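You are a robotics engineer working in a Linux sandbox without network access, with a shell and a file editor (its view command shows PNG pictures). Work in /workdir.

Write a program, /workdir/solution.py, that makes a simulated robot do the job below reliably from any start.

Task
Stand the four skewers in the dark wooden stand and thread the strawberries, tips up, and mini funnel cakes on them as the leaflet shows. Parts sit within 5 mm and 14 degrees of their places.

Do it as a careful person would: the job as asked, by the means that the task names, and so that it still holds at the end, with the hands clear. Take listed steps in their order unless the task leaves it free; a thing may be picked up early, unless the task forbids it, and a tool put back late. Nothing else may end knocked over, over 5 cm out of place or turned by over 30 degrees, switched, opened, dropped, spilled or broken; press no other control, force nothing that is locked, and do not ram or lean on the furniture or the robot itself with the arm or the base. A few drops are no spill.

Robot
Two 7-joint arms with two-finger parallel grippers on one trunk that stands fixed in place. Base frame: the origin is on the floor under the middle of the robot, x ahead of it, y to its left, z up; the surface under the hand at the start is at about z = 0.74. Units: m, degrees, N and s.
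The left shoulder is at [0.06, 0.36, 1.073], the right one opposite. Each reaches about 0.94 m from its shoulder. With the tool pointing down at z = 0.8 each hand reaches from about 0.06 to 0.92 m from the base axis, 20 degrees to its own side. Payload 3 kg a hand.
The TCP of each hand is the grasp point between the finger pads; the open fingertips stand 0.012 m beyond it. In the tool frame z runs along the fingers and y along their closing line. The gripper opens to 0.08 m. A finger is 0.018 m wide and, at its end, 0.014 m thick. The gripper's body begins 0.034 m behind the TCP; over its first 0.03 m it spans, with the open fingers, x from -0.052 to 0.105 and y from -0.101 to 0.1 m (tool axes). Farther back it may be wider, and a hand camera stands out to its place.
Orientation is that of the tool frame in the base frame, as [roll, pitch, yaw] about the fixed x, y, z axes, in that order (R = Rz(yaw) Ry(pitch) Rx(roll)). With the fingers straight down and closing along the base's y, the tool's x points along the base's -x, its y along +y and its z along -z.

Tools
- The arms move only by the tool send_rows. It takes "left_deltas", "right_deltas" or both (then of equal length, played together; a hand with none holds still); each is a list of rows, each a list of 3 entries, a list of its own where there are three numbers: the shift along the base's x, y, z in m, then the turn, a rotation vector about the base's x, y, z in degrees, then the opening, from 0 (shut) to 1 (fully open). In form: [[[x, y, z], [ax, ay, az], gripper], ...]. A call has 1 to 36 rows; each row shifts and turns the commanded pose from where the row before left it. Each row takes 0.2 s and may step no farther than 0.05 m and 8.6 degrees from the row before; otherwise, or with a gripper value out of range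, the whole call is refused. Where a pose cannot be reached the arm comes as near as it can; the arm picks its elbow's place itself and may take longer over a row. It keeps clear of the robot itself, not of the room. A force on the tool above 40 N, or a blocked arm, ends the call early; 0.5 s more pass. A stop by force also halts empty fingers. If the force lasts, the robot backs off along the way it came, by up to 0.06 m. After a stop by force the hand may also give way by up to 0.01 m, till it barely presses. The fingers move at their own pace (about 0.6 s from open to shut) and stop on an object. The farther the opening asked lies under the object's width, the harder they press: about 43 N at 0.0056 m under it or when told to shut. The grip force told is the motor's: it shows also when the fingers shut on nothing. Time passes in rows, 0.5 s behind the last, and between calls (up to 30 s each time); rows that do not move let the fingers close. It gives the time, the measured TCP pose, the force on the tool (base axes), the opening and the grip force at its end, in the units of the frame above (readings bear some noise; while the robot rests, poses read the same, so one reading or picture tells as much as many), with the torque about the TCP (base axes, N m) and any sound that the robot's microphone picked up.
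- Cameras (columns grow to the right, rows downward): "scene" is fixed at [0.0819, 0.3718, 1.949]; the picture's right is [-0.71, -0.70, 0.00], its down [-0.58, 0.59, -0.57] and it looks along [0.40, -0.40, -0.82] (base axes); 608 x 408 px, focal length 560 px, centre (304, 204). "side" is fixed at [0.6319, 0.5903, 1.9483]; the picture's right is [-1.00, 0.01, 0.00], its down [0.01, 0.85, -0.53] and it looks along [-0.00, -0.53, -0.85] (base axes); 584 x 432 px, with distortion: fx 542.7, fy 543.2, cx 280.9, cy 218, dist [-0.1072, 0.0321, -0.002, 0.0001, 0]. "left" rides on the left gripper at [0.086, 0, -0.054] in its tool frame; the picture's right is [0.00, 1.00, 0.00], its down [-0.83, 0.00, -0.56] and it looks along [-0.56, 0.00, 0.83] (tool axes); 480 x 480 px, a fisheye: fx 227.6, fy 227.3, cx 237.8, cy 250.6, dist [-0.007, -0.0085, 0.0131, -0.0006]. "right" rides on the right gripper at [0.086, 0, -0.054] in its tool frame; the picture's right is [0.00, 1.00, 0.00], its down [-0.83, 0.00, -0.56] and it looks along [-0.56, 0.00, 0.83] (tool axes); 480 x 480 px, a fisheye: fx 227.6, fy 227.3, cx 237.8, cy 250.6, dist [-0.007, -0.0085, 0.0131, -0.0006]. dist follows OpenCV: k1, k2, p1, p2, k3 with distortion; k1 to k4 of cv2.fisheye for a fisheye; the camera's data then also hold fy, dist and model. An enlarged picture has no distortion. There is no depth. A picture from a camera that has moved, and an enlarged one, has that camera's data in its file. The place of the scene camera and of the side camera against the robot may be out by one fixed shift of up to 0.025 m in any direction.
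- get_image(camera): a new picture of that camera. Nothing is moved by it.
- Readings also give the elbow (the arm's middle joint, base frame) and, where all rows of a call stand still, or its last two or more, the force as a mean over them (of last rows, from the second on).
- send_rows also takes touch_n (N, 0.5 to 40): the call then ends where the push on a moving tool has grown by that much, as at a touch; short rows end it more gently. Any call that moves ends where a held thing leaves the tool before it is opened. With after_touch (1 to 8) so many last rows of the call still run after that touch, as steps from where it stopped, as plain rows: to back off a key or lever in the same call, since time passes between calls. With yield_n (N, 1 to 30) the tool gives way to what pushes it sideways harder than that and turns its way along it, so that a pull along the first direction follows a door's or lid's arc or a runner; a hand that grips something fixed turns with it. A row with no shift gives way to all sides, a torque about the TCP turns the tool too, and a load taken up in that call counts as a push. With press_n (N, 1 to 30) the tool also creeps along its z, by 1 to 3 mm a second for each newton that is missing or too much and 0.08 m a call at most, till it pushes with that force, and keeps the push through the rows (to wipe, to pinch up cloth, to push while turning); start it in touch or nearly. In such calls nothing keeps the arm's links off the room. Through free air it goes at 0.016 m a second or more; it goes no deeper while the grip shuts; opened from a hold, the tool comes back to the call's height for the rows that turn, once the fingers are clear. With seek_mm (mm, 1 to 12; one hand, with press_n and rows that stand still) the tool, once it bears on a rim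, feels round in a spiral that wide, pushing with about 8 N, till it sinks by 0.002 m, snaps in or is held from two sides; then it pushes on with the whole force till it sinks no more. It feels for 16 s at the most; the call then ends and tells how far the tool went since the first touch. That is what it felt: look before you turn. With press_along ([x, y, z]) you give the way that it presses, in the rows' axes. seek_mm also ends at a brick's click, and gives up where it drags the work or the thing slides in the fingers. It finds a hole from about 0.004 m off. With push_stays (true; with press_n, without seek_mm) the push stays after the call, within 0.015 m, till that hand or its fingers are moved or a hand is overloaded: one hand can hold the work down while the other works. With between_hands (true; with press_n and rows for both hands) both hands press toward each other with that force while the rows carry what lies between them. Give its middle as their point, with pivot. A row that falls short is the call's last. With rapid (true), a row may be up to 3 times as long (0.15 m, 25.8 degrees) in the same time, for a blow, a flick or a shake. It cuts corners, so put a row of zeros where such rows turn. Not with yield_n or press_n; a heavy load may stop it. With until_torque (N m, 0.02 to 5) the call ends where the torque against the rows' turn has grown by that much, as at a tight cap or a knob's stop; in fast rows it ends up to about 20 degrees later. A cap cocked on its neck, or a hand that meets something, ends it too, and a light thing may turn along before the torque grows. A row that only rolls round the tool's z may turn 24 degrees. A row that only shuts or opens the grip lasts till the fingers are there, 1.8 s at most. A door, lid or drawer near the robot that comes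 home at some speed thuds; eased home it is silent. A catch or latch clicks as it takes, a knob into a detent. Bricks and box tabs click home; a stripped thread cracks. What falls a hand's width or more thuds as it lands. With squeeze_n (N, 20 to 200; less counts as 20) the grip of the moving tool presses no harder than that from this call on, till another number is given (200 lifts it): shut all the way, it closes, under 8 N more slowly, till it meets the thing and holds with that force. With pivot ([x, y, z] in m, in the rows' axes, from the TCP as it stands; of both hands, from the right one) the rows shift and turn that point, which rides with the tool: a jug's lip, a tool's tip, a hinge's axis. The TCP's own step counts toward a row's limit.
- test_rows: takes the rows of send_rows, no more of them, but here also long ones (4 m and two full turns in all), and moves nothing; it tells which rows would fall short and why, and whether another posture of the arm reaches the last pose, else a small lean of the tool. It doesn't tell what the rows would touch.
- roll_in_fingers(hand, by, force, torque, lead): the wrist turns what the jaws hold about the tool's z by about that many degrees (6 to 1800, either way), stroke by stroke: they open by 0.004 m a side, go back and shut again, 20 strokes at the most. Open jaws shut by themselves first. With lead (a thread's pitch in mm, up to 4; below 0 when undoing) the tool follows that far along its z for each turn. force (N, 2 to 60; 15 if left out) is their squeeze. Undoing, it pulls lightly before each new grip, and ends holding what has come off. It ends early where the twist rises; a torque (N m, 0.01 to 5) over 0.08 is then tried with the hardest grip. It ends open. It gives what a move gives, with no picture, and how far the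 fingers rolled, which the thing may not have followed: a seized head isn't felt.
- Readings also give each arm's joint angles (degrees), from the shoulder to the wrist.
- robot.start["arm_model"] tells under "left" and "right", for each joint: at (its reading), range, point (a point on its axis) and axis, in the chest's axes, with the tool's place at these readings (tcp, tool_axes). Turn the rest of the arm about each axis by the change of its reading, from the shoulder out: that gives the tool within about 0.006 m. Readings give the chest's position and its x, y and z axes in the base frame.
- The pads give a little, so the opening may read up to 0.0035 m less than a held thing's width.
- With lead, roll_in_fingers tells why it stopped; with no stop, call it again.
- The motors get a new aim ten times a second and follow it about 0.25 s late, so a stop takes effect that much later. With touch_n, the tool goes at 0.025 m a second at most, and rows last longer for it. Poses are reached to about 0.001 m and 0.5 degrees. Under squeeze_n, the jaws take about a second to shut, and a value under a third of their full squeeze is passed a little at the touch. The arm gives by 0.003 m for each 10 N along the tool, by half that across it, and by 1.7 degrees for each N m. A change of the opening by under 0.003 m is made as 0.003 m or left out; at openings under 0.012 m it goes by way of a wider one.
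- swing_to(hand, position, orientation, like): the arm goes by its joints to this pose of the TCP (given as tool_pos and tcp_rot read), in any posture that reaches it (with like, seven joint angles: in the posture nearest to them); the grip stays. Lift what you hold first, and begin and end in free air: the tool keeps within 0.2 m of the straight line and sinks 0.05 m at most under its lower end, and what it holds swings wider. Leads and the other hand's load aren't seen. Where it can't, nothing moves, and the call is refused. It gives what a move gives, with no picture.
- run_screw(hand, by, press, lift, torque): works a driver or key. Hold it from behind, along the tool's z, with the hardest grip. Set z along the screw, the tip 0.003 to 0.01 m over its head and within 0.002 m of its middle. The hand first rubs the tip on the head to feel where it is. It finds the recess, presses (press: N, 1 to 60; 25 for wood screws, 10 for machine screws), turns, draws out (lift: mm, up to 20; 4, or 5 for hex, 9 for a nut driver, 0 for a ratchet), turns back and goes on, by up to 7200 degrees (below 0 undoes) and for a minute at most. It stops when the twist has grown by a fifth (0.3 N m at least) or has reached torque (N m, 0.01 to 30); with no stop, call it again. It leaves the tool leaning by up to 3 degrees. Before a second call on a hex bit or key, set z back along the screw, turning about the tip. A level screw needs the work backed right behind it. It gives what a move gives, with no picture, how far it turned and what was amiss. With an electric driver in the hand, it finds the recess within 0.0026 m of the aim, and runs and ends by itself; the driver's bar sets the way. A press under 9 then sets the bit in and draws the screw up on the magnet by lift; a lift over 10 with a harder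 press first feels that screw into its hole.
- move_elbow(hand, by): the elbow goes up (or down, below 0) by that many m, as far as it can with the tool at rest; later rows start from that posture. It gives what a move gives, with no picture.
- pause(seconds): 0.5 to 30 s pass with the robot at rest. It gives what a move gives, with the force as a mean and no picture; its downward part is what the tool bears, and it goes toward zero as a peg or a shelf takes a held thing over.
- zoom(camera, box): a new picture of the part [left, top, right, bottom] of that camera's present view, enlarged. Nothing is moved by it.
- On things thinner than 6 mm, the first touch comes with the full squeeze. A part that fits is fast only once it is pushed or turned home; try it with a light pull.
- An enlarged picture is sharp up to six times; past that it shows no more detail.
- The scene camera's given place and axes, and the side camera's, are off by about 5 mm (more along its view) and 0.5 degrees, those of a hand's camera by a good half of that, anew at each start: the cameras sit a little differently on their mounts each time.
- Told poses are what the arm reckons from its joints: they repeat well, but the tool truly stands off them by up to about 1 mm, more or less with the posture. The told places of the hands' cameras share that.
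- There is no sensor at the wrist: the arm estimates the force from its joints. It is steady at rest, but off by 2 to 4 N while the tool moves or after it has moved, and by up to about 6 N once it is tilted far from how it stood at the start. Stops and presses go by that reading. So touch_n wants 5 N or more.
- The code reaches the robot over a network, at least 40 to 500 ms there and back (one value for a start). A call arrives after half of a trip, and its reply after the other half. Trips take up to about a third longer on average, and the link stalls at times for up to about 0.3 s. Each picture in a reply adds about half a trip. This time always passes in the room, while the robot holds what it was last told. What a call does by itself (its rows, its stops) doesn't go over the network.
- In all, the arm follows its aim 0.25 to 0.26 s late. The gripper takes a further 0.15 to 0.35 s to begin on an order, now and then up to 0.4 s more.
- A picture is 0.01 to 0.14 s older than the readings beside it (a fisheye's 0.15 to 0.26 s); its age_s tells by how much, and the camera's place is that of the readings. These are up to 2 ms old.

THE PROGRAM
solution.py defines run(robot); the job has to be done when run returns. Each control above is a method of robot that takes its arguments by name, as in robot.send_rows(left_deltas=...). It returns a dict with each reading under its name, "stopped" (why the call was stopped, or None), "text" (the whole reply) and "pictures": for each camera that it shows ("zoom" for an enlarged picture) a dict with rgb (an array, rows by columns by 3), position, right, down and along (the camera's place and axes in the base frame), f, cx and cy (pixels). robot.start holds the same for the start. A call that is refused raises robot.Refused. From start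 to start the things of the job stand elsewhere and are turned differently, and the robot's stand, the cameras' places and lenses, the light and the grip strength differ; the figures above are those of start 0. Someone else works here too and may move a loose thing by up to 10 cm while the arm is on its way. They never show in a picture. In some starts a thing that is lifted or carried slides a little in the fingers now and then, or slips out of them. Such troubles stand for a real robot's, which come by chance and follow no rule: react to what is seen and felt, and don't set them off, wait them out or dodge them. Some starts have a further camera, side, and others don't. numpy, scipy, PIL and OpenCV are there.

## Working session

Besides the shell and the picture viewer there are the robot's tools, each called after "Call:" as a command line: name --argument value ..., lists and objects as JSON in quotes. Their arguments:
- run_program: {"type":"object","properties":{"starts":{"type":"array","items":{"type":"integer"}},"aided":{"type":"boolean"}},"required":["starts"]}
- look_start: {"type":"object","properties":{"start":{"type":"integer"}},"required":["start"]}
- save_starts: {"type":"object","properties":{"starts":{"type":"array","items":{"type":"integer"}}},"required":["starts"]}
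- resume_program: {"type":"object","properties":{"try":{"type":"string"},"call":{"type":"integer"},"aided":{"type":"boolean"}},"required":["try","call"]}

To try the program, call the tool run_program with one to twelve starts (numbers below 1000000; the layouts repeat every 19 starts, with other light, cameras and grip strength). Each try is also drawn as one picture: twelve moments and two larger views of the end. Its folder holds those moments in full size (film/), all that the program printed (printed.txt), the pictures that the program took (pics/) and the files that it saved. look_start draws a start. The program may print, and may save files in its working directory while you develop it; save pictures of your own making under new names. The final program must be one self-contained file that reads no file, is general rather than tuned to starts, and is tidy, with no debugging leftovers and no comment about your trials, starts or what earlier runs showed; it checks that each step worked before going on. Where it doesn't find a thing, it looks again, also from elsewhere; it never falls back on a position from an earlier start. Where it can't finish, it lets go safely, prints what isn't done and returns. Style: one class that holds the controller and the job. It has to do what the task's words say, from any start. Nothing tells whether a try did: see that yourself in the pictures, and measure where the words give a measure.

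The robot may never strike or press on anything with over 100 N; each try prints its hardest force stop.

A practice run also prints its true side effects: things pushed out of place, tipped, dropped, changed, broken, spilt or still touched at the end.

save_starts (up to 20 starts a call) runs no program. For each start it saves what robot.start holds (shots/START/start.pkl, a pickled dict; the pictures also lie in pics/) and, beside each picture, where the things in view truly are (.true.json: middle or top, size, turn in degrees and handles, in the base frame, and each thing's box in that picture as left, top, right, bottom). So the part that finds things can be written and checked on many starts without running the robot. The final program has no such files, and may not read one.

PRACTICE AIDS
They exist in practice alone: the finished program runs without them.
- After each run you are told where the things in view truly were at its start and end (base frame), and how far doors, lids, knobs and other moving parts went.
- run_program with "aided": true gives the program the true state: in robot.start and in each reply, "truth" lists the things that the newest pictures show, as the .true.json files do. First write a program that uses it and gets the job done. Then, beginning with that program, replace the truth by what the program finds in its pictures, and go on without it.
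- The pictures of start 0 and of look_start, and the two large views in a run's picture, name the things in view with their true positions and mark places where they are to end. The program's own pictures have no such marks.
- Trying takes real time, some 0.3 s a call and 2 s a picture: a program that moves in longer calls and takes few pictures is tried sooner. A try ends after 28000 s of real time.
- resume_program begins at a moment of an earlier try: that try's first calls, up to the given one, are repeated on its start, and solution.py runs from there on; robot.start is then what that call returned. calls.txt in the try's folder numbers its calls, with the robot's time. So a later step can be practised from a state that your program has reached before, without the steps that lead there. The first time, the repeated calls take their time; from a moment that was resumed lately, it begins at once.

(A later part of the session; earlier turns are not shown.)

View /workdir/tmp/scene_a.png

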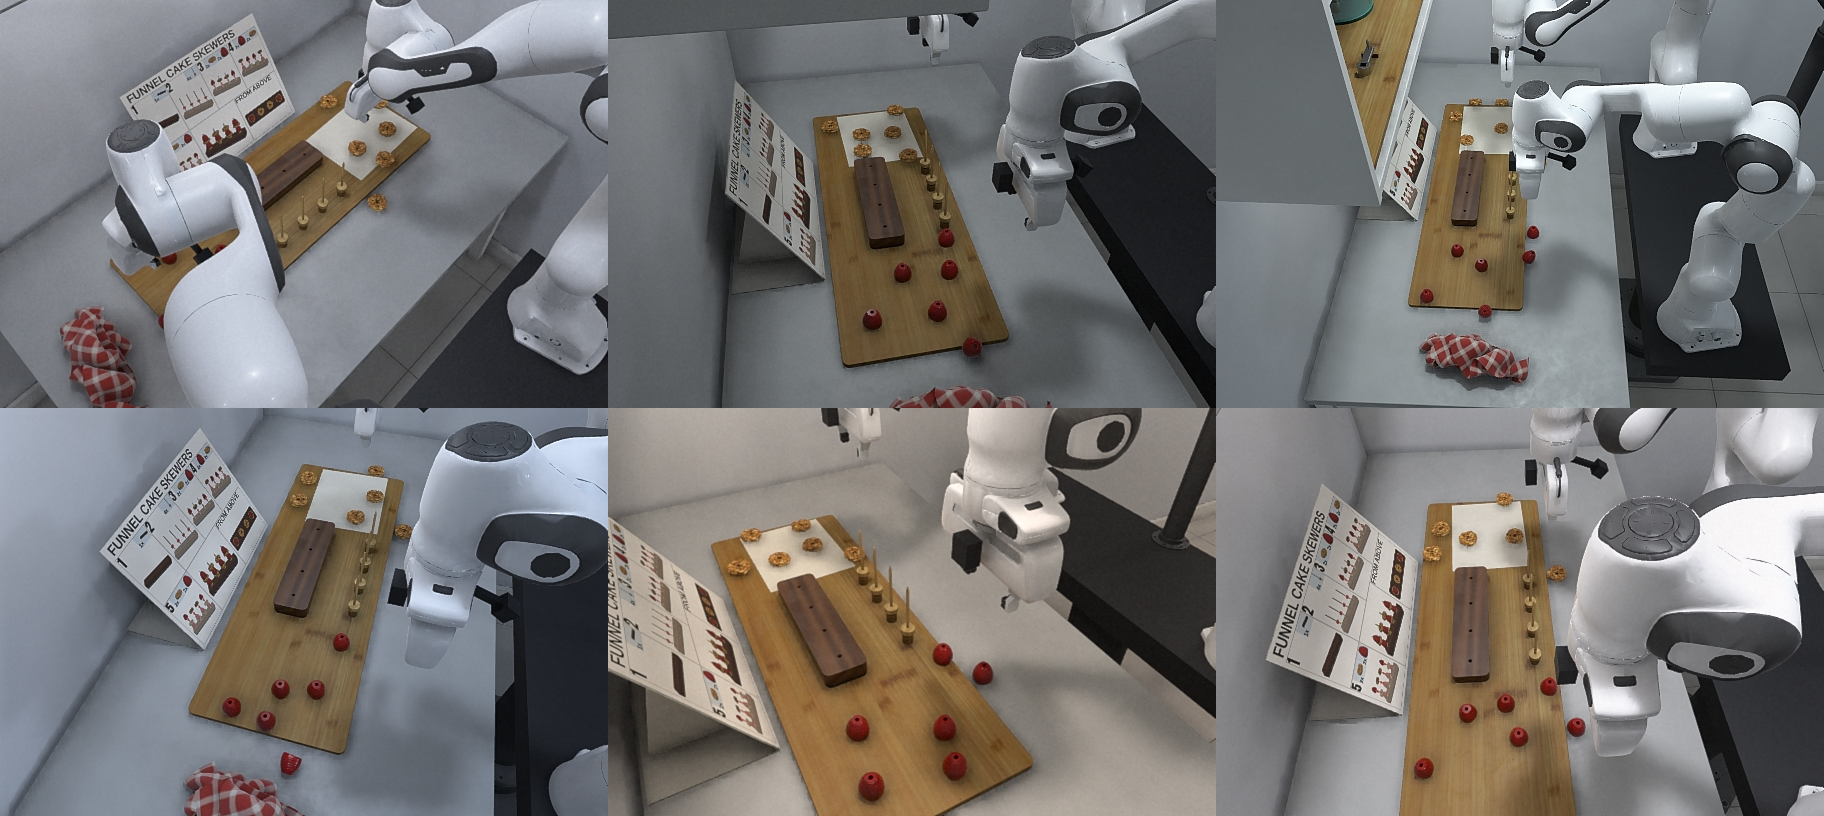

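View /workdir/tmp/scene_b.png

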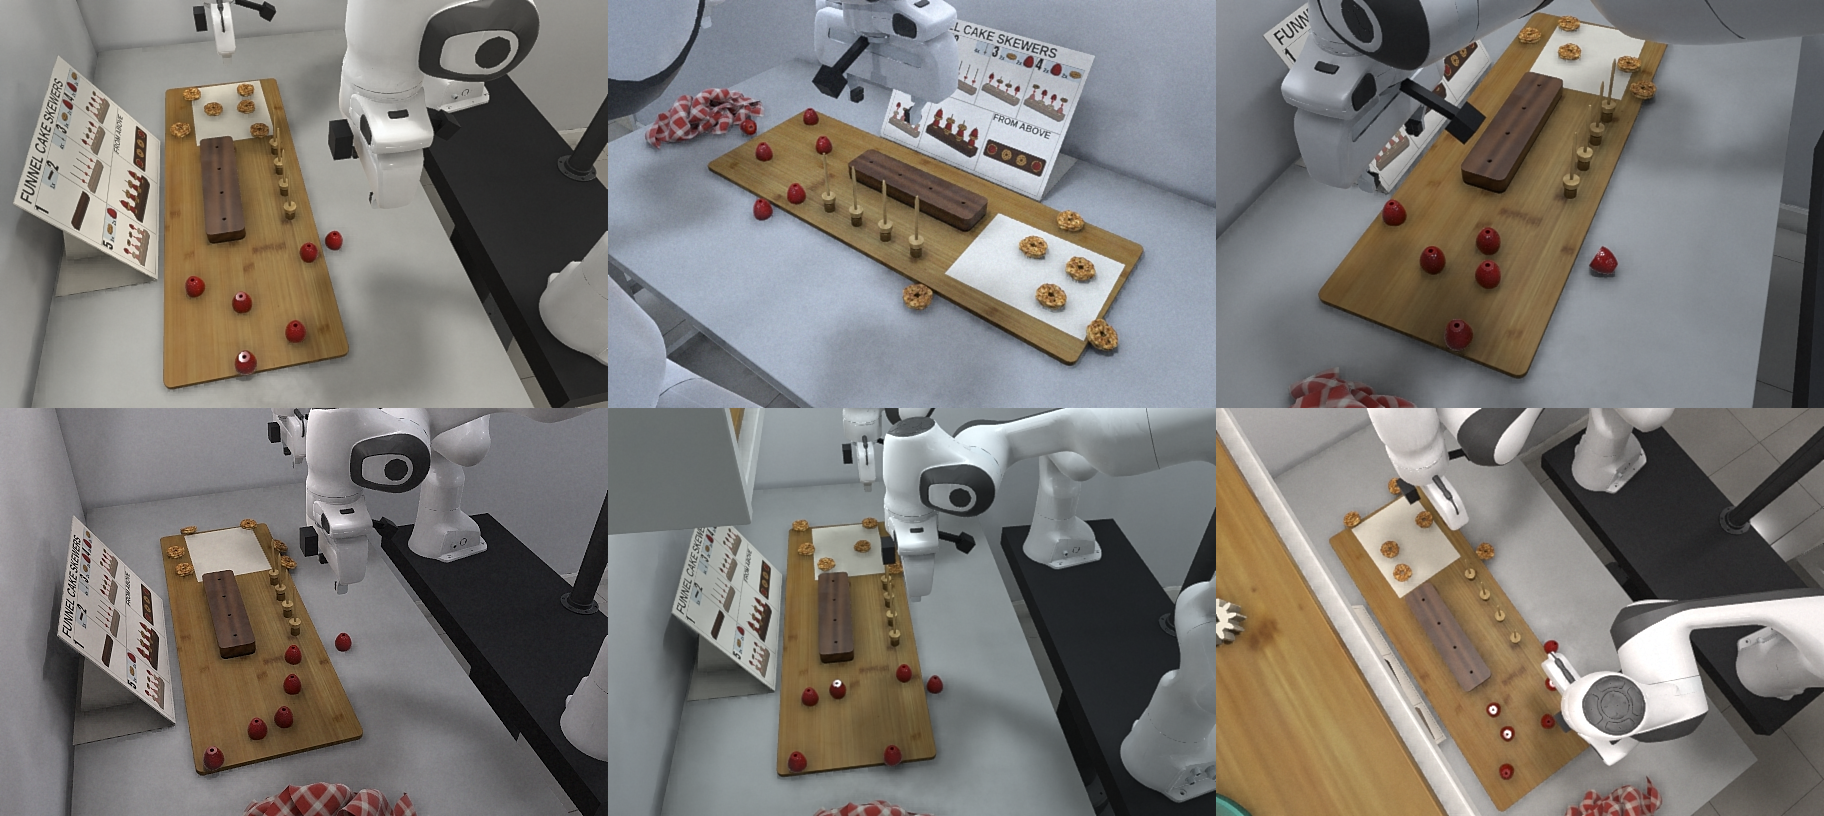

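View /workdir/tmp/scene_c.png

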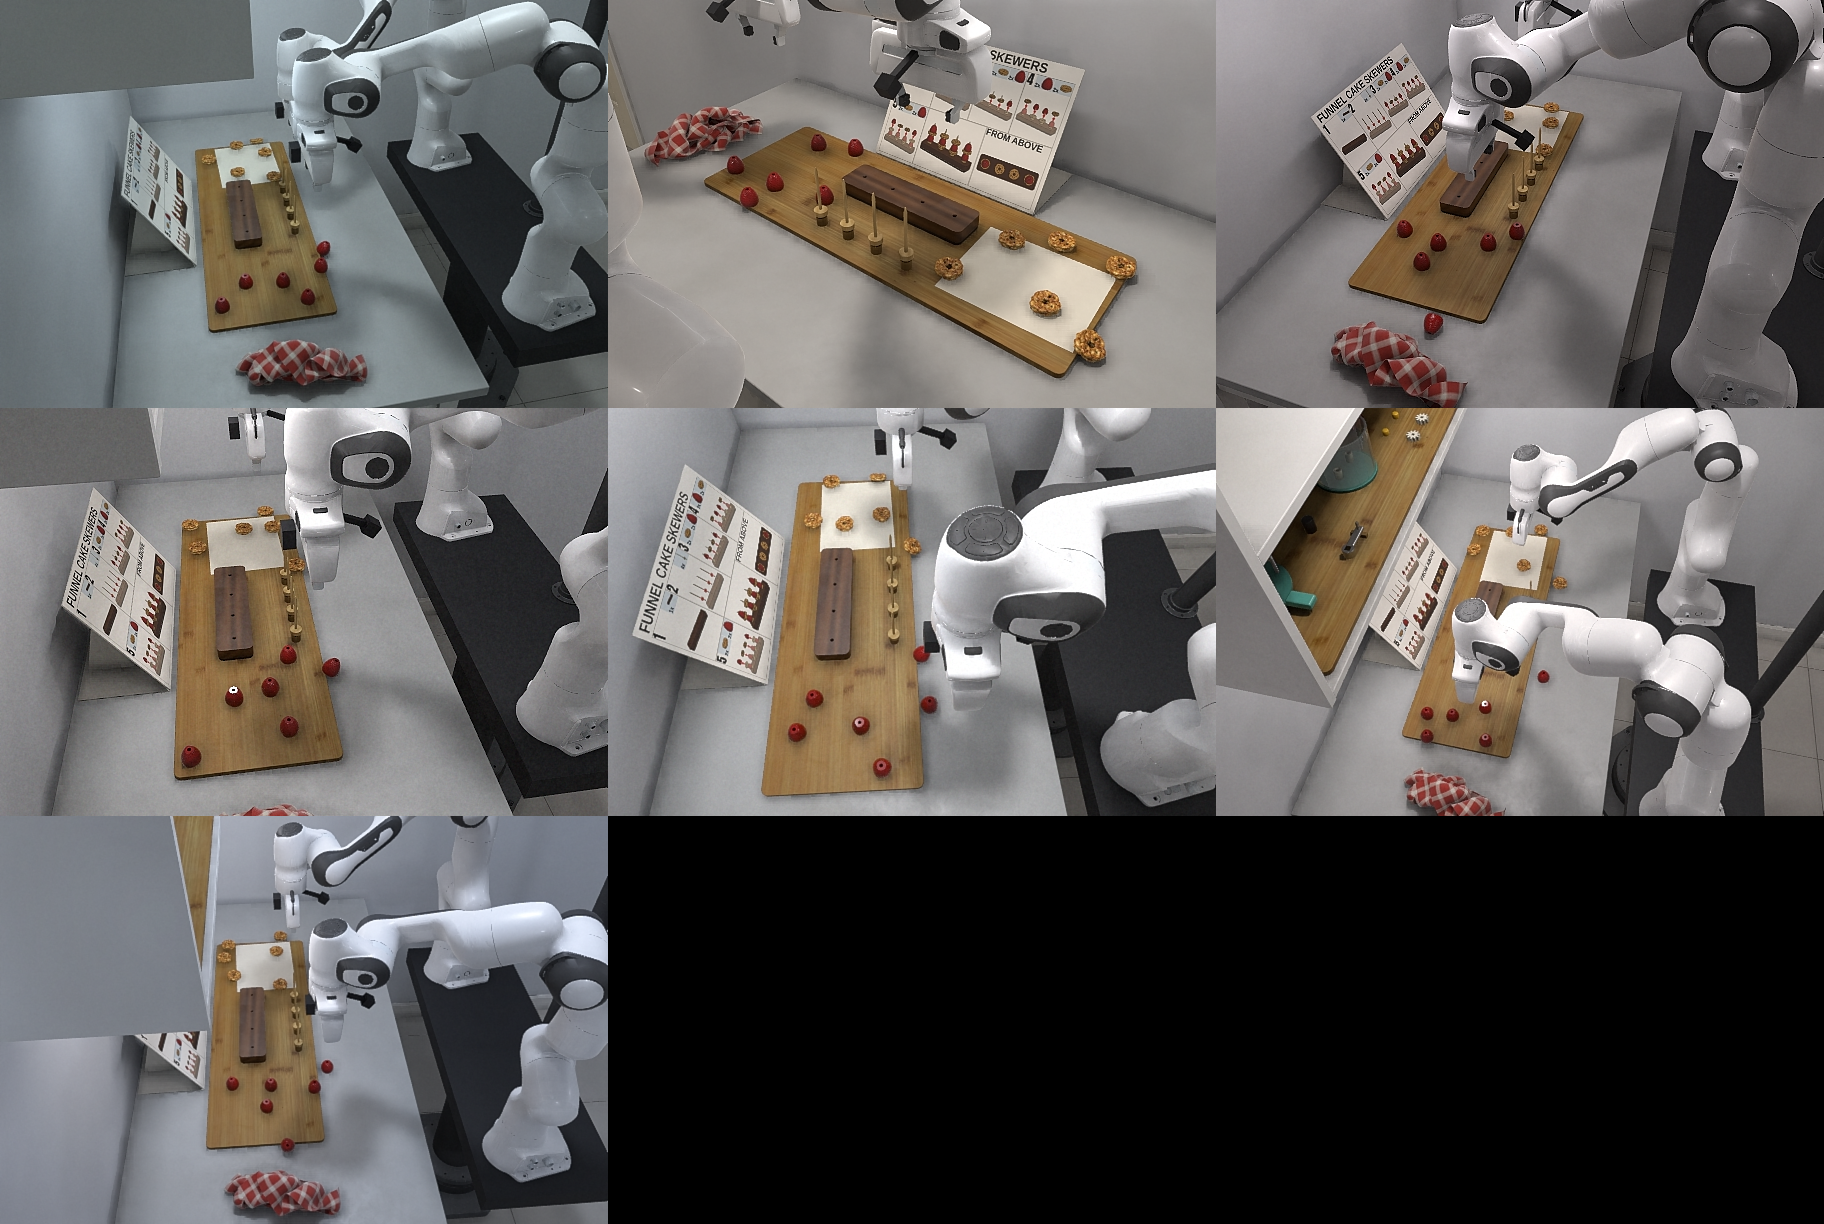

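```bash
cd /workdir; python3 -c "
import json,pickle
for s in range(19):
  T={}
  for c in ['scene','side','left','right']:
    try: d=json.load(open(f'shots/{s}/pics/000_{c}.true.json'))
    except Exception as e: print(s,'no',c); continue
    for t in d['things']:
        T[(t['name'],tuple(t['centre']))]=t
  print('---',s)
  for n in ['bamboo skewer','cored strawberry','mini funnel cake']:
    print(n[:6],' '.join('(%.3f,%.3f,%.3f%s)'%(*k[1], (' T%d'%T[k]['tilt'] if T[k]['tilt'] else '')) for k in sorted(T) if k[0]==n))
"
```

```text
--- 0
bamboo (0.600,-0.285,0.818) (0.600,-0.215,0.818) (0.600,-0.145,0.818) (0.600,-0.075,0.818)
cored  (0.533,0.020,0.763 T25) (0.621,0.041,0.769) (0.640,0.246,0.769) (0.683,0.046,0.769) (0.767,0.141,0.769) (0.842,0.081,0.769)
mini f (0.516,-0.332,0.748) (0.588,-0.445,0.760) (0.652,-0.533,0.760) (0.666,-0.423,0.760) (0.737,-0.597,0.760) (0.843,-0.496,0.760)
--- 1
bamboo (0.550,-0.235,0.818) (0.550,-0.165,0.818) (0.550,-0.095,0.818) (0.550,-0.025,0.818)
cored  (0.559,0.026,0.769) (0.576,0.120,0.769) (0.580,0.314,0.763 T30) (0.625,0.221,0.769) (0.674,0.109,0.769) (0.753,0.216,0.769)
mini f (0.574,-0.540,0.760) (0.580,-0.306,0.760) (0.602,-0.423,0.760) (0.690,-0.429,0.760) (0.697,-0.351,0.760) (0.774,-0.484,0.760)
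--- 2
bamboo (0.550,-0.185,0.818) (0.550,-0.115,0.818) (0.550,-0.045,0.818) (0.550,0.025,0.818)
cored  (0.477,0.082,0.757) (0.485,0.178,0.763 T29) (0.603,0.366,0.763 T26) (0.624,0.217,0.769) (0.700,0.169,0.769) (0.767,0.326,0.769)
mini f (0.463,-0.220,0.748) (0.602,-0.373,0.760) (0.609,-0.522,0.756 T21) (0.708,-0.520,0.757 T23) (0.720,-0.308,0.760) (0.774,-0.430,0.760)
--- 3
bamboo (0.550,-0.135,0.818) (0.550,-0.065,0.818) (0.550,0.005,0.818) (0.550,0.075,0.818)
cored  (0.558,0.166,0.769) (0.582,0.290,0.769) (0.592,0.445,0.756 T106) (0.652,0.308,0.769) (0.659,0.380,0.769) (0.733,0.371,0.769)
mini f (0.472,-0.238,0.748) (0.573,-0.350,0.760) (0.592,-0.487,0.748) (0.608,-0.246,0.760) (0.780,-0.380,0.760) (0.780,-0.273,0.760)
--- 4
bamboo (0.600,-0.185,0.818) (0.600,-0.115,0.818) (0.600,-0.045,0.818) (0.600,0.025,0.818)
cored  (0.520,0.162,0.757) (0.566,0.098,0.769) (0.646,0.238,0.769) (0.667,0.303,0.769) (0.767,0.175,0.769) (0.789,0.275,0.769)
mini f (0.578,-0.289,0.760) (0.648,-0.474,0.760) (0.652,-0.373,0.760) (0.740,-0.349,0.760) (0.772,-0.485,0.760) (0.831,-0.359,0.760)
--- 5
bamboo (0.550,-0.235,0.818) (0.550,-0.165,0.818) (0.550,-0.095,0.818) (0.550,-0.025,0.818)
cored  (0.477,0.129,0.757) (0.525,0.043,0.769) (0.596,0.146,0.769) (0.618,0.075,0.769) (0.697,0.091,0.769) (0.779,0.195,0.769)
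mini f (0.472,-0.276,0.748) (0.574,-0.404,0.760) (0.596,-0.555,0.760) (0.700,-0.402,0.760) (0.777,-0.443,0.760) (0.794,-0.353,0.760)
--- 6
bamboo (0.550,-0.185,0.818) (0.550,-0.115,0.818) (0.550,-0.045,0.818) (0.550,0.025,0.818)
cored  (0.471,0.107,0.757) (0.531,0.135,0.769) (0.588,0.297,0.769) (0.675,0.222,0.769) (0.681,0.336,0.769) (0.760,0.171,0.769)
mini f (0.579,-0.267,0.760) (0.595,-0.451,0.760) (0.602,-0.373,0.760) (0.690,-0.379,0.760) (0.744,-0.457,0.760) (0.779,-0.307,0.760)
--- 7
bamboo (0.600,-0.185,0.818) (0.600,-0.115,0.818) (0.600,-0.045,0.818) (0.600,0.025,0.818)
cored  (0.519,0.130,0.757) (0.585,0.101,0.769) (0.649,0.267,0.769) (0.707,0.394,0.756 T106) (0.748,0.181,0.769) (0.822,0.294,0.769)
mini f (0.522,-0.245,0.748) (0.624,-0.522,0.756 T21) (0.646,-0.426,0.760) (0.734,-0.439,0.760) (0.736,-0.348,0.760) (0.843,-0.371,0.760)
--- 8
bamboo (0.550,-0.335,0.818) (0.550,-0.265,0.818) (0.550,-0.195,0.818) (0.550,-0.125,0.818)
cored  (0.457,-0.011,0.756 T105) (0.601,0.181,0.769) (0.604,0.079,0.769) (0.629,0.024,0.769) (0.690,0.087,0.769) (0.790,0.029,0.769)
mini f (0.507,-0.441,0.760) (0.556,-0.516,0.760) (0.582,-0.675,0.755 T19) (0.684,-0.512,0.760) (0.724,-0.622,0.760) (0.788,-0.540,0.760)
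--- 9
bamboo (0.550,-0.285,0.818) (0.550,-0.215,0.818) (0.550,-0.145,0.818) (0.550,-0.075,0.818)
cored  (0.454,-0.013,0.757) (0.577,0.010,0.769) (0.602,0.096,0.769) (0.640,0.177,0.769) (0.696,0.191,0.769) (0.786,0.235,0.769)
mini f (0.494,-0.364,0.758 T28) (0.496,-0.453,0.759 T31) (0.555,-0.599,0.760) (0.733,-0.621,0.756 T22) (0.769,-0.402,0.760) (0.783,-0.498,0.760)
--- 10
bamboo (0.550,-0.235,0.818) (0.550,-0.165,0.818) (0.550,-0.095,0.818) (0.550,-0.025,0.818)
cored  (0.475,0.115,0.757) (0.541,0.083,0.769) (0.590,0.293,0.769) (0.692,0.111,0.769) (0.753,0.123,0.769) (0.778,0.283,0.769)
mini f (0.518,-0.311,0.760) (0.571,-0.541,0.760) (0.602,-0.423,0.760) (0.709,-0.352,0.760) (0.764,-0.431,0.760) (0.783,-0.557,0.760)
--- 11
bamboo (0.550,-0.285,0.818) (0.550,-0.215,0.818) (0.550,-0.145,0.818) (0.550,-0.075,0.818)
cored  (0.483,-0.004,0.763 T25) (0.538,0.073,0.769) (0.602,0.142,0.769) (0.697,0.041,0.769) (0.701,0.108,0.769) (0.753,0.179,0.769)
mini f (0.477,-0.326,0.754 T15) (0.566,-0.501,0.760) (0.575,-0.644,0.748) (0.690,-0.479,0.760) (0.697,-0.401,0.760) (0.732,-0.621,0.756 T22)
--- 12
bamboo (0.600,-0.235,0.818) (0.600,-0.165,0.818) (0.600,-0.095,0.818) (0.600,-0.025,0.818)
cored  (0.533,0.069,0.763 T26) (0.559,0.142,0.769) (0.617,0.249,0.769) (0.669,0.178,0.769) (0.765,0.163,0.769) (0.832,0.235,0.769)
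mini f (0.617,-0.319,0.760) (0.625,-0.478,0.760) (0.645,-0.570,0.756 T22) (0.720,-0.547,0.760) (0.734,-0.369,0.760) (0.824,-0.469,0.760)
--- 13
bamboo (0.550,-0.285,0.818) (0.550,-0.215,0.818) (0.550,-0.145,0.818) (0.550,-0.075,0.818)
cored  (0.510,0.096,0.769) (0.573,0.220,0.769) (0.580,0.096,0.769) (0.608,-0.025,0.769) (0.757,0.142,0.769) (0.792,0.055,0.769)
mini f (0.574,-0.620,0.757 T23) (0.585,-0.354,0.760) (0.610,-0.527,0.760) (0.722,-0.403,0.760) (0.768,-0.594,0.760) (0.772,-0.480,0.760)
--- 14
bamboo (0.550,-0.135,0.818) (0.550,-0.065,0.818) (0.550,0.005,0.818) (0.550,0.075,0.818)
cored  (0.520,0.136,0.769) (0.570,0.194,0.769) (0.594,0.443,0.756 T105) (0.679,0.231,0.769) (0.687,0.298,0.769) (0.774,0.215,0.769)
mini f (0.559,-0.214,0.760) (0.582,-0.360,0.760) (0.605,-0.449,0.760) (0.725,-0.356,0.760) (0.783,-0.449,0.760) (0.785,-0.284,0.760)
--- 15
bamboo (0.550,-0.135,0.818) (0.550,-0.065,0.818) (0.550,0.005,0.818) (0.550,0.075,0.818)
cored  (0.483,0.177,0.763 T26) (0.575,0.132,0.769) (0.596,0.324,0.769) (0.623,0.219,0.769) (0.699,0.234,0.769) (0.787,0.365,0.769)
mini f (0.514,-0.195,0.760) (0.557,-0.385,0.760) (0.571,-0.487,0.748) (0.642,-0.387,0.760) (0.775,-0.311,0.760) (0.795,-0.429,0.760)
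--- 16
bamboo (0.550,-0.135,0.818) (0.550,-0.065,0.818) (0.550,0.005,0.818) (0.550,0.075,0.818)
cored  (0.478,0.232,0.757) (0.485,0.115,0.763 T29) (0.582,0.360,0.769) (0.625,0.274,0.769) (0.726,0.211,0.769) (0.757,0.282,0.769)
mini f (0.494,-0.199,0.758 T28) (0.575,-0.314,0.760) (0.585,-0.465,0.758 T28) (0.677,-0.284,0.760) (0.722,-0.451,0.760) (0.764,-0.301,0.760)
--- 17
bamboo (0.550,-0.235,0.818) (0.550,-0.165,0.818) (0.550,-0.095,0.818) (0.550,-0.025,0.818)
cored  (0.455,0.024,0.757) (0.576,0.268,0.769) (0.602,0.168,0.769) (0.689,0.213,0.769) (0.742,0.291,0.769) (0.763,0.223,0.769)
mini f (0.468,-0.354,0.748) (0.580,-0.591,0.748) (0.605,-0.396,0.760) (0.680,-0.545,0.760) (0.787,-0.529,0.760) (0.796,-0.432,0.760)
--- 18
bamboo (0.600,-0.235,0.818) (0.600,-0.165,0.818) (0.600,-0.095,0.818) (0.600,-0.025,0.818)
cored  (0.519,0.049,0.757) (0.564,0.129,0.769) (0.651,0.315,0.763 T30) (0.689,0.113,0.769) (0.703,0.186,0.769) (0.801,0.100,0.769)
mini f (0.632,-0.595,0.748) (0.644,-0.314,0.760) (0.650,-0.493,0.760) (0.802,-0.371,0.760) (0.825,-0.543,0.760) (0.838,-0.471,0.760)
```

```bash
cd /workdir; cat > solution.py <<'EOF'
import numpy as np, cv2, pickle
from scipy.spatial.transform import Rotation as Rot

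def Rof(rpy): return Rot.from_euler('xyz', rpy, degrees=True).as_matrix()
DOWN=np.diag([-1.,1,-1])
class C:
    def __init__(s, robot):
        s.r=robot; s.last=robot.start
        s.g={'left':1.,'right':1.}
    def pose(s,h):
        return np.array(s.last[h+'_tool_pos']), Rof(s.last[h+'_tcp_rot'])
    def move(s,h,p,R=None,g=None,step=0.04,**kw):
        p0,R0=s.pose(h)
        if R is None: R=R0
        if g is not None: s.g[h]=g
        d=np.array(p)-p0; rv=Rot.from_matrix(R@R0.T).as_rotvec(degrees=True)
        n=int(max(1,np.ceil(np.linalg.norm(d)/step),np.ceil(np.linalg.norm(rv)/8)))
        rows=[[list(d/n),list(rv/n),s.g[h]]]*n+[[[0,0,0],[0,0,0],s.g[h]]]
        s.last=s.r.send_rows(**{h+'_deltas':rows},**kw)
        print(h,p,s.last[h+'_tool_pos'],s.last[h+'_tcp_rot'],s.last['stopped'],list(s.last['pictures']))
def proj(c,P):
    d=np.array(P)-c['position']; x,y,z=d@c['right'],d@c['down'],d@c['along']
    r=np.hypot(x,y); th=np.arctan2(r,z); k=c['dist']
    t=th*(1+k[0]*th**2+k[1]*th**4+k[2]*th**6+k[3]*th**8)
    return np.array([c['cx']+c['f']*t*x/r,c['cy']+c['fy']*t*y/r])
def run(robot):
    c=C(robot)
    print(robot.start['truth'])
    def zoom(h,P,half,name):
        cam=robot.get_image(camera=h)['pictures'][h]
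        u,v=proj(cam,P)
        z=robot.zoom(camera=h,box=[int(u-half),int(v-half),int(u+half),int(v+half)])
        p=z['pictures']['zoom']
        print(name,u,v,{k:(w if k!='rgb' else w.shape) for k,w in p.items()})
        cv2.imwrite(name+'.png',p['rgb'][:,:,::-1])
    c.move('left',[0.55,0.35,1.05])
    R=Rot.from_euler('y',-25,degrees=True).as_matrix()@DOWN
    c.move('right',[0.70,-0.18,1.0],R)
    print(c.last['text'])
    zoom('right',[0.93,-0.18,0.85],130,'leaf')
    zoom('right',[0.93,-0.08,0.88],55,'leaf1')
    zoom('right',[0.93,-0.18,0.88],55,'leaf2')
    zoom('right',[0.93,-0.28,0.88],55,'leaf3')
    zoom('right',[0.90,-0.08,0.80],55,'leaf4')
    zoom('right',[0.90,-0.18,0.80],55,'leaf5')
    zoom('right',[0.90,-0.28,0.80],55,'leaf6')
    c.move('right',[0.74,-0.18,0.92],DOWN)
    zoom('right',[0.74,-0.18,0.78],200,'stand')
    zoom('right',[0.74,-0.145,0.78],40,'hole')
    c.move('right',[0.5,-0.18,0.92],DOWN)
    c.move('right',[0.53,-0.215,0.82],DOWN)
    zoom('right',[0.6,-0.215,0.80],90,'skewer')
    c.move('right',[0.5,-0.18,0.92],DOWN)
    c.move('right',[0.666,-0.423,0.92],DOWN)
    c.move('right',[0.666,-0.423,0.81],DOWN)
    zoom('right',[0.666,-0.423,0.76],60,'cake')
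    c.move('left',[0.767,0.141,0.95],DOWN)
    c.move('left',[0.767,0.141,0.82],DOWN)
    zoom('left',[0.767,0.141,0.77],50,'berry')
EOF
```

```text
(no output)
```

Call:
run_program --starts '[0]' --aided true

```text
start 0: the program ran to its end; ended at 30 s after 34 calls; force stops 0; side effects: none; picture: runs/002_start0/film.png
truly, at the start (base frame, m): bamboo skewer middle [0.6, -0.075, 0.818], turned -90.0 degrees; cored strawberry middle [0.533, 0.02, 0.763], turned -136.0 degrees; mini funnel cake middle [0.516, -0.332, 0.748], turned -105.0 degrees; cored strawberry middle [0.621, 0.041, 0.769], turned 99.0 degrees; bamboo skewer middle [0.6, -0.145, 0.818], turned -90.0 degrees; mini funnel cake middle [0.588, -0.445, 0.76], turned -175.0 degrees; cored strawberry middle [0.64, 0.246, 0.769], turned -172.0 degrees; mini funnel cake middle [0.652, -0.533, 0.76], turned -157.0 degrees; bamboo skewer middle [0.6, -0.215, 0.818], turned -90.0 degrees; mini funnel cake middle [0.666, -0.423, 0.76], turned 102.0 degrees; cored strawberry middle [0.842, 0.081, 0.769], turned 72.0 degrees; mini funnel cake middle [0.843, -0.496, 0.76], turned -36.0 degrees; bamboo skewer middle [0.6, -0.285, 0.818], turned -90.0 degrees; cored strawberry middle [0.683, 0.046, 0.769], turned -7.0 degrees; mini funnel cake middle [0.737, -0.597, 0.76], turned -48.0 degrees; cored strawberry middle [0.767, 0.141, 0.769], turned -138.0 degrees
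truly, at the end (base frame, m): bamboo skewer middle [0.6, -0.075, 0.818], turned -90.0 degrees; cored strawberry middle [0.533, 0.02, 0.763], turned -136.0 degrees; mini funnel cake middle [0.516, -0.332, 0.748], turned -105.0 degrees; cored strawberry middle [0.621, 0.041, 0.769], turned 99.0 degrees; bamboo skewer middle [0.6, -0.145, 0.818], turned -90.0 degrees; mini funnel cake middle [0.588, -0.445, 0.76], turned -175.0 degrees; cored strawberry middle [0.64, 0.246, 0.769], turned -172.0 degrees; mini funnel cake middle [0.652, -0.533, 0.76], turned -157.0 degrees; bamboo skewer middle [0.6, -0.215, 0.818], turned -90.0 degrees; mini funnel cake middle [0.666, -0.423, 0.76], turned 102.0 degrees; cored strawberry middle [0.842, 0.081, 0.769], turned 72.0 degrees; mini funnel cake middle [0.843, -0.496, 0.76], turned -36.0 degrees; bamboo skewer middle [0.6, -0.285, 0.818], turned -90.0 degrees; cored strawberry middle [0.683, 0.046, 0.769], turned -7.0 degrees; mini funnel cake middle [0.737, -0.597, 0.76], turned -48.0 degrees; cored strawberry middle [0.767, 0.141, 0.769], turned -138.0 degrees
480, 3)}
leaf6 177.42509143313956 233.93787767444485 {'position': array([ 0.5971, -0.1796,  1.0127]), 'right': array([-0.0014,  1.    , -0.0015]), 'down': array([0.5122, 0.002 , 0.8589]), 'along': array([ 8.589e-01,  5.000e-04, -5.122e-01]), 'f': 862.3, 'cx': 502.0, 'cy': 318.8, 'age_s': 0.197, 'rgb': (480, 480, 3)}
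right [0.74, -0.18, 0.92] [0.7401, -0.1804, 0.9203] [-180.0, 0.1, -180.0] None []
stand 237.74740980994326 210.85744848193826 {'position': array([ 0.6522, -0.1797,  0.9746]), 'right': array([ 1.0e-04,  1.0e+00, -1.3e-03]), 'down': array([8.259e-01, 6.000e-04, 5.638e-01]), 'along': array([ 0.5638, -0.0012, -0.8259]), 'f': 111.9, 'cx': 239.8, 'cy': 239.8, 'age_s': 0.195, 'rgb': (480, 480, 3)}
hole 274.9224209101461 211.15297196156405 {'position': array([ 0.6522, -0.1797,  0.9746]), 'right': array([ 1.0e-04,  1.0e+00, -1.2e-03]), 'down': array([8.258e-01, 6.000e-04, 5.640e-01]), 'along': array([ 0.564 , -0.0011, -0.8258]), 'f': 1254.3, 'cx': 22.4, 'cy': 477.6, 'age_s': 0.189, 'rgb': (480, 480, 3)}
right [0.5, -0.18, 0.92] [0.4994, -0.1795, 0.9205] [-179.9, 0.2, -180.0] None []
right [0.53, -0.215, 0.82] [0.5299, -0.2153, 0.8199] [179.8, -0.4, -180.0] None []
skewer 237.45012252848682 372.0568156181792 {'position': array([ 0.4426, -0.2149,  0.875 ]), 'right': array([2.0e-04, 1.0e+00, 2.4e-03]), 'down': array([ 0.8307, -0.0015,  0.5568]), 'along': array([ 0.5568,  0.002 , -0.8307]), 'f': 358.4, 'cx': 242.2, 'cy': -50.0, 'age_s': 0.2, 'rgb': (480, 480, 3)}
right [0.5, -0.18, 0.92] [0.5002, -0.1797, 0.9201] [-179.9, 0.1, 179.9] None []
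right [0.666, -0.423, 0.92] [0.6661, -0.4234, 0.9207] [-179.9, 0.1, 179.9] None []
right [0.666, -0.423, 0.81] [0.6663, -0.4221, 0.8096] [-179.9, 0.1, 179.9] None []
cake 235.6197221957279 273.4800979019316 {'position': array([ 0.5786, -0.4214,  0.8638]), 'right': array([ 0.0011,  1.    , -0.002 ]), 'down': array([8.259e-01, 2.000e-04, 5.640e-01]), 'along': array([ 0.564 , -0.0023, -0.8259]), 'f': 847.5, 'cx': 251.7, 'cy': 147.0, 'age_s': 0.19, 'rgb': (480, 480, 3)}
left [0.767, 0.141, 0.95] [0.7671, 0.1407, 0.95] [180.0, 0.0, -179.9] None []
left [0.767, 0.141, 0.82] [0.7671, 0.141, 0.82] [180.0, 0.0, -179.9] None []
berry 238.65934062624126 271.99265482024765 {'position': array([0.6808, 0.1404, 0.8747]), 'right': array([-2.e-03,  1.e+00, -9.e-04]), 'down': array([0.8274, 0.0022, 0.5616]), 'along': array([ 5.616e-01,  4.000e-04, -8.274e-01]), 'f': 1037.7, 'cx': 238.9, 'cy': 140.1, 'age_s': 0.172, 'rgb': (480, 480, 3)}
```

```bash
cd /workdir; ls -R runs/002_start0 | head -70; cut -c1-300 runs/002_start0/printed.txt | head -30; cat runs/002_start0/calls.txt | cut -c1-150 | head -40
```

```text
runs/002_start0:
berry.png
cake.png
calls.txt
film
film.png
hole.png
leaf.png
leaf1.png
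leaf2.png
leaf3.png
leaf4.png
leaf5.png
leaf6.png
pics
printed.txt
skewer.png
solution.py
stand.png

runs/002_start0/film:
00_0s.png
01_5s.png
02_5s.png
03_11s.png
04_11s.png
05_17s.png
06_17s.png
07_22s.png
08_22s.png
09_27s.png
10_27s.png
11_30s.png

runs/002_start0/pics:
000_left.json
000_left.png
000_right.json
000_right.png
000_scene.json
000_scene.png
000_side.json
000_side.png
003_right.json
003_right.png
004_zoom.json
004_zoom.png
005_right.json
005_right.png
007_zoom.json
007_zoom.png
008_right.json
008_right.png
009_zoom.json
009_zoom.png
010_right.json
010_right.png
011_zoom.json
011_zoom.png
012_right.json
012_right.png
013_zoom.json
013_zoom.png
014_right.json
014_right.png
015_zoom.json
015_zoom.png
016_right.json
016_right.png
017_zoom.json
[{'name': 'bamboo skewer', 'centre': [0.6, -0.075, 0.818], 'size': [0.027, 0.027, 0.132], 'yaw': -90.0, 'tilt': 0, 'foot_top_z': [0.752, 0.884]}, {'name': 'cored strawberry', 'centre': [0.533, 0.02, 0.763], 'size': [0.038, 0.036, 0.034], 'yaw': -136.0, 'tilt': 25, 'foot_top_z': [0.736, 0.789]}, {'na
left [0.55, 0.35, 1.05] [0.5501, 0.35, 1.0498] [-179.9, 0.0, -179.9] None []
right [0.7, -0.18, 1.0] [0.6997, -0.18, 0.9993] [-179.9, 25.0, -179.9] None []
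t: 4.1
left_tool_pos: [0.5501, 0.3499, 1.0499]
left_tcp_rot: [180.0, 0.0, -179.9]
left_force: [0.6, 0.8, -0.6]
left_ft_torque: [-0.11, -0.05, -0.07]
left_grip_width: 0.08
left_grip_force: 0.1
left_joint angles: [5.0, -8.4, -3.7, 131.5, -0.7, 56.9, 1.8]
left_elbow: [0.0961, 0.362, 1.398]
right_tool_pos: [0.6997, -0.18, 0.9993]
right_tcp_rot: [-179.9, 25.0, -179.9]
right_force: [0.1, -1.3, 0.7]
right_ft_torque: [0.14, -0.13, 0.0]
right_grip_width: 0.08
right_grip_force: 0.1
right_joint angles: [12.5, 15.6, 3.4, 117.2, -18.4, 24.2, 30.8]
right_elbow: [0.2191, -0.3199, 1.355]
right joints allow a turn about the tool's z of: [140.0, -260.0]
chest position: [-0.0, 0.0, 1.073]
chest axes: [[1.0, 0.0001, 0.0], [-0.0001, 1.0, 0.0], [0.0, 0.0, 1.0]]
leaf 237.3665095000127 269.4631613460888 {'position': array([ 0.5971, -0.1796,  1.0127]), 'right': array([-0.0014,  1.    , -0.0014]), 'down': array([0.5121, 0.0019, 0.859 ]), 'along': array([ 8.590e-01,  5.000e-04, -5.121e-01]), 'f': 306.6, 'cx': 241.9, 'cy': 196.9, 'age_s': 0.183, 'rgb': (480, 480
leaf1 299.53657723081596 285.7940241230028 {'position': array([ 0.5971, -0.1796,  1.0127]), 'right': array([-0.0013,  1.    , -0.0015]), 'down': array([0.5121, 0.002 , 0.8589]), 'along': array([ 8.589e-01,  4.000e-04, -5.122e-01]), 'f': 840.8, 'cx': -23.2, 'cy': 88.0, 'age_s': 0.19, 'rgb': (480, 480
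leaf2 237.37468038282125 286.580598254148 {'position': array([ 0.5971, -0.1796,  1.0127]), 'right': array([-0.0013,  1.    , -0.0015]), 'down': array([0.5121, 0.002 , 0.8589]), 'along': array([ 8.589e-01,  4.000e-04, -5.121e-01]), 'f': 918.8, 'cx': 243.5, 'cy': 82.9, 'age_s': 0.194, 'rgb': (480, 480
leaf3 175.25385604393102 285.52659829856646 {'position': array([ 0.5971, -0.1796,  1.0127]), 'right': array([-0.0014,  1.    , -0.0015]), 'down': array([0.5121, 0.002 , 0.8589]), 'along': array([ 8.589e-01,  4.000e-04, -5.121e-01]), 'f': 836.6, 'cx': 508.5, 'cy': 88.5, 'age_s': 0.189, 'rgb': (480, 4
leaf4 297.5857365996561 234.17302154078567 {'position': array([ 0.5971, -0.1796,  1.0127]), 'right': array([-0.0014,  1.    , -0.0015]), 'down': array([0.5122, 0.002 , 0.8589]), 'along': array([ 8.589e-01,  4.000e-04, -5.122e-01]), 'f': 866.7, 'cx': -16.0, 'cy': 314.4, 'age_s': 0.182, 'rgb': (480, 4
leaf5 237.5078129979468 233.65091656259335 {'position': array([ 0.5971, -0.1796,  1.0127]), 'right': array([-0.0014,  1.    , -0.0015]), 'down': array([0.5121, 0.002 , 0.859 ]), 'along': array([ 8.589e-01,  5.000e-04, -5.121e-01]), 'f': 938.2, 'cx': 243.3, 'cy': 319.0, 'age_s': 0.183, 'rgb': (480, 4
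leaf6 177.42509143313956 233.93787767444485 {'position': array([ 0.5971, -0.1796,  1.0127]), 'right': array([-0.0014,  1.    , -0.0015]), 'down': array([0.5122, 0.002 , 0.8589]), 'along': array([ 8.589e-01,  5.000e-04, -5.122e-01]), 'f': 862.3, 'cx': 502.0, 'cy': 318.8, 'age_s': 0.197, 'rgb': (480, 
1 1.9 s send_rows
2 4.1 s send_rows
3 4.4 s get_image
4 4.7 s zoom
5 5.1 s get_image
6 5.4 s zoom
7 5.8 s get_image
8 6.2 s zoom
9 6.5 s get_image
10 6.9 s zoom
11 7.3 s get_image
12 7.7 s zoom
13 8.2 s get_image
14 8.5 s zoom
15 8.9 s get_image
16 9.2 s zoom
17 11.2 s send_rows
18 11.4 s get_image
19 11.8 s zoom
20 12.2 s get_image
21 12.6 s zoom
22 15.1 s send_rows
23 16.7 s send_rows
24 17.0 s get_image
25 17.4 s zoom
26 19.1 s send_rows
27 21.9 s send_rows
28 23.5 s send_rows
29 23.7 s get_image
30 24.1 s zoom
31 26.9 s send_rows
32 28.7 s send_rows
33 29.0 s get_image
34 29.4 s zoom
```

View /workdir/runs/002_start0/film.png

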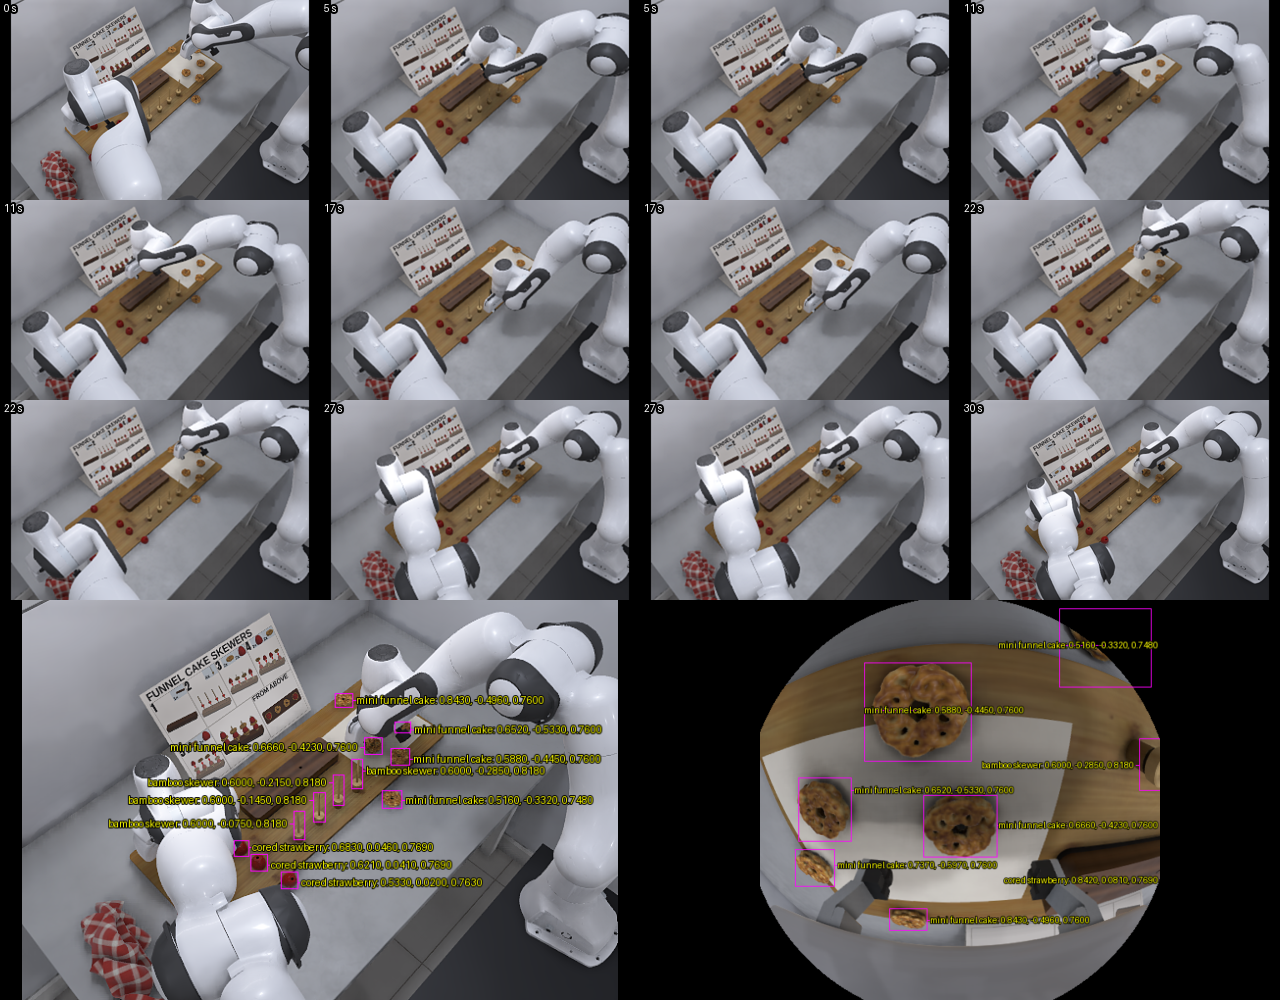

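```bash
cd /workdir; python3 -c "
import cv2,numpy as np
d='runs/002_start0/'
r=lambda n:cv2.imread(d+n+'.png')[::-1,::-1]
cv2.imwrite('tmp/a.png',np.vstack([np.hstack([r('leaf1'),r('leaf2'),r('leaf3')]),np.hstack([r('leaf4'),r('leaf5'),r('leaf6')])]))
cv2.imwrite('tmp/b.png',np.vstack([np.hstack([r('leaf'),r('stand'),r('hole')]),np.hstack([r('skewer'),r('cake'),r('berry')])]))
"
```

```text
(no output)
```

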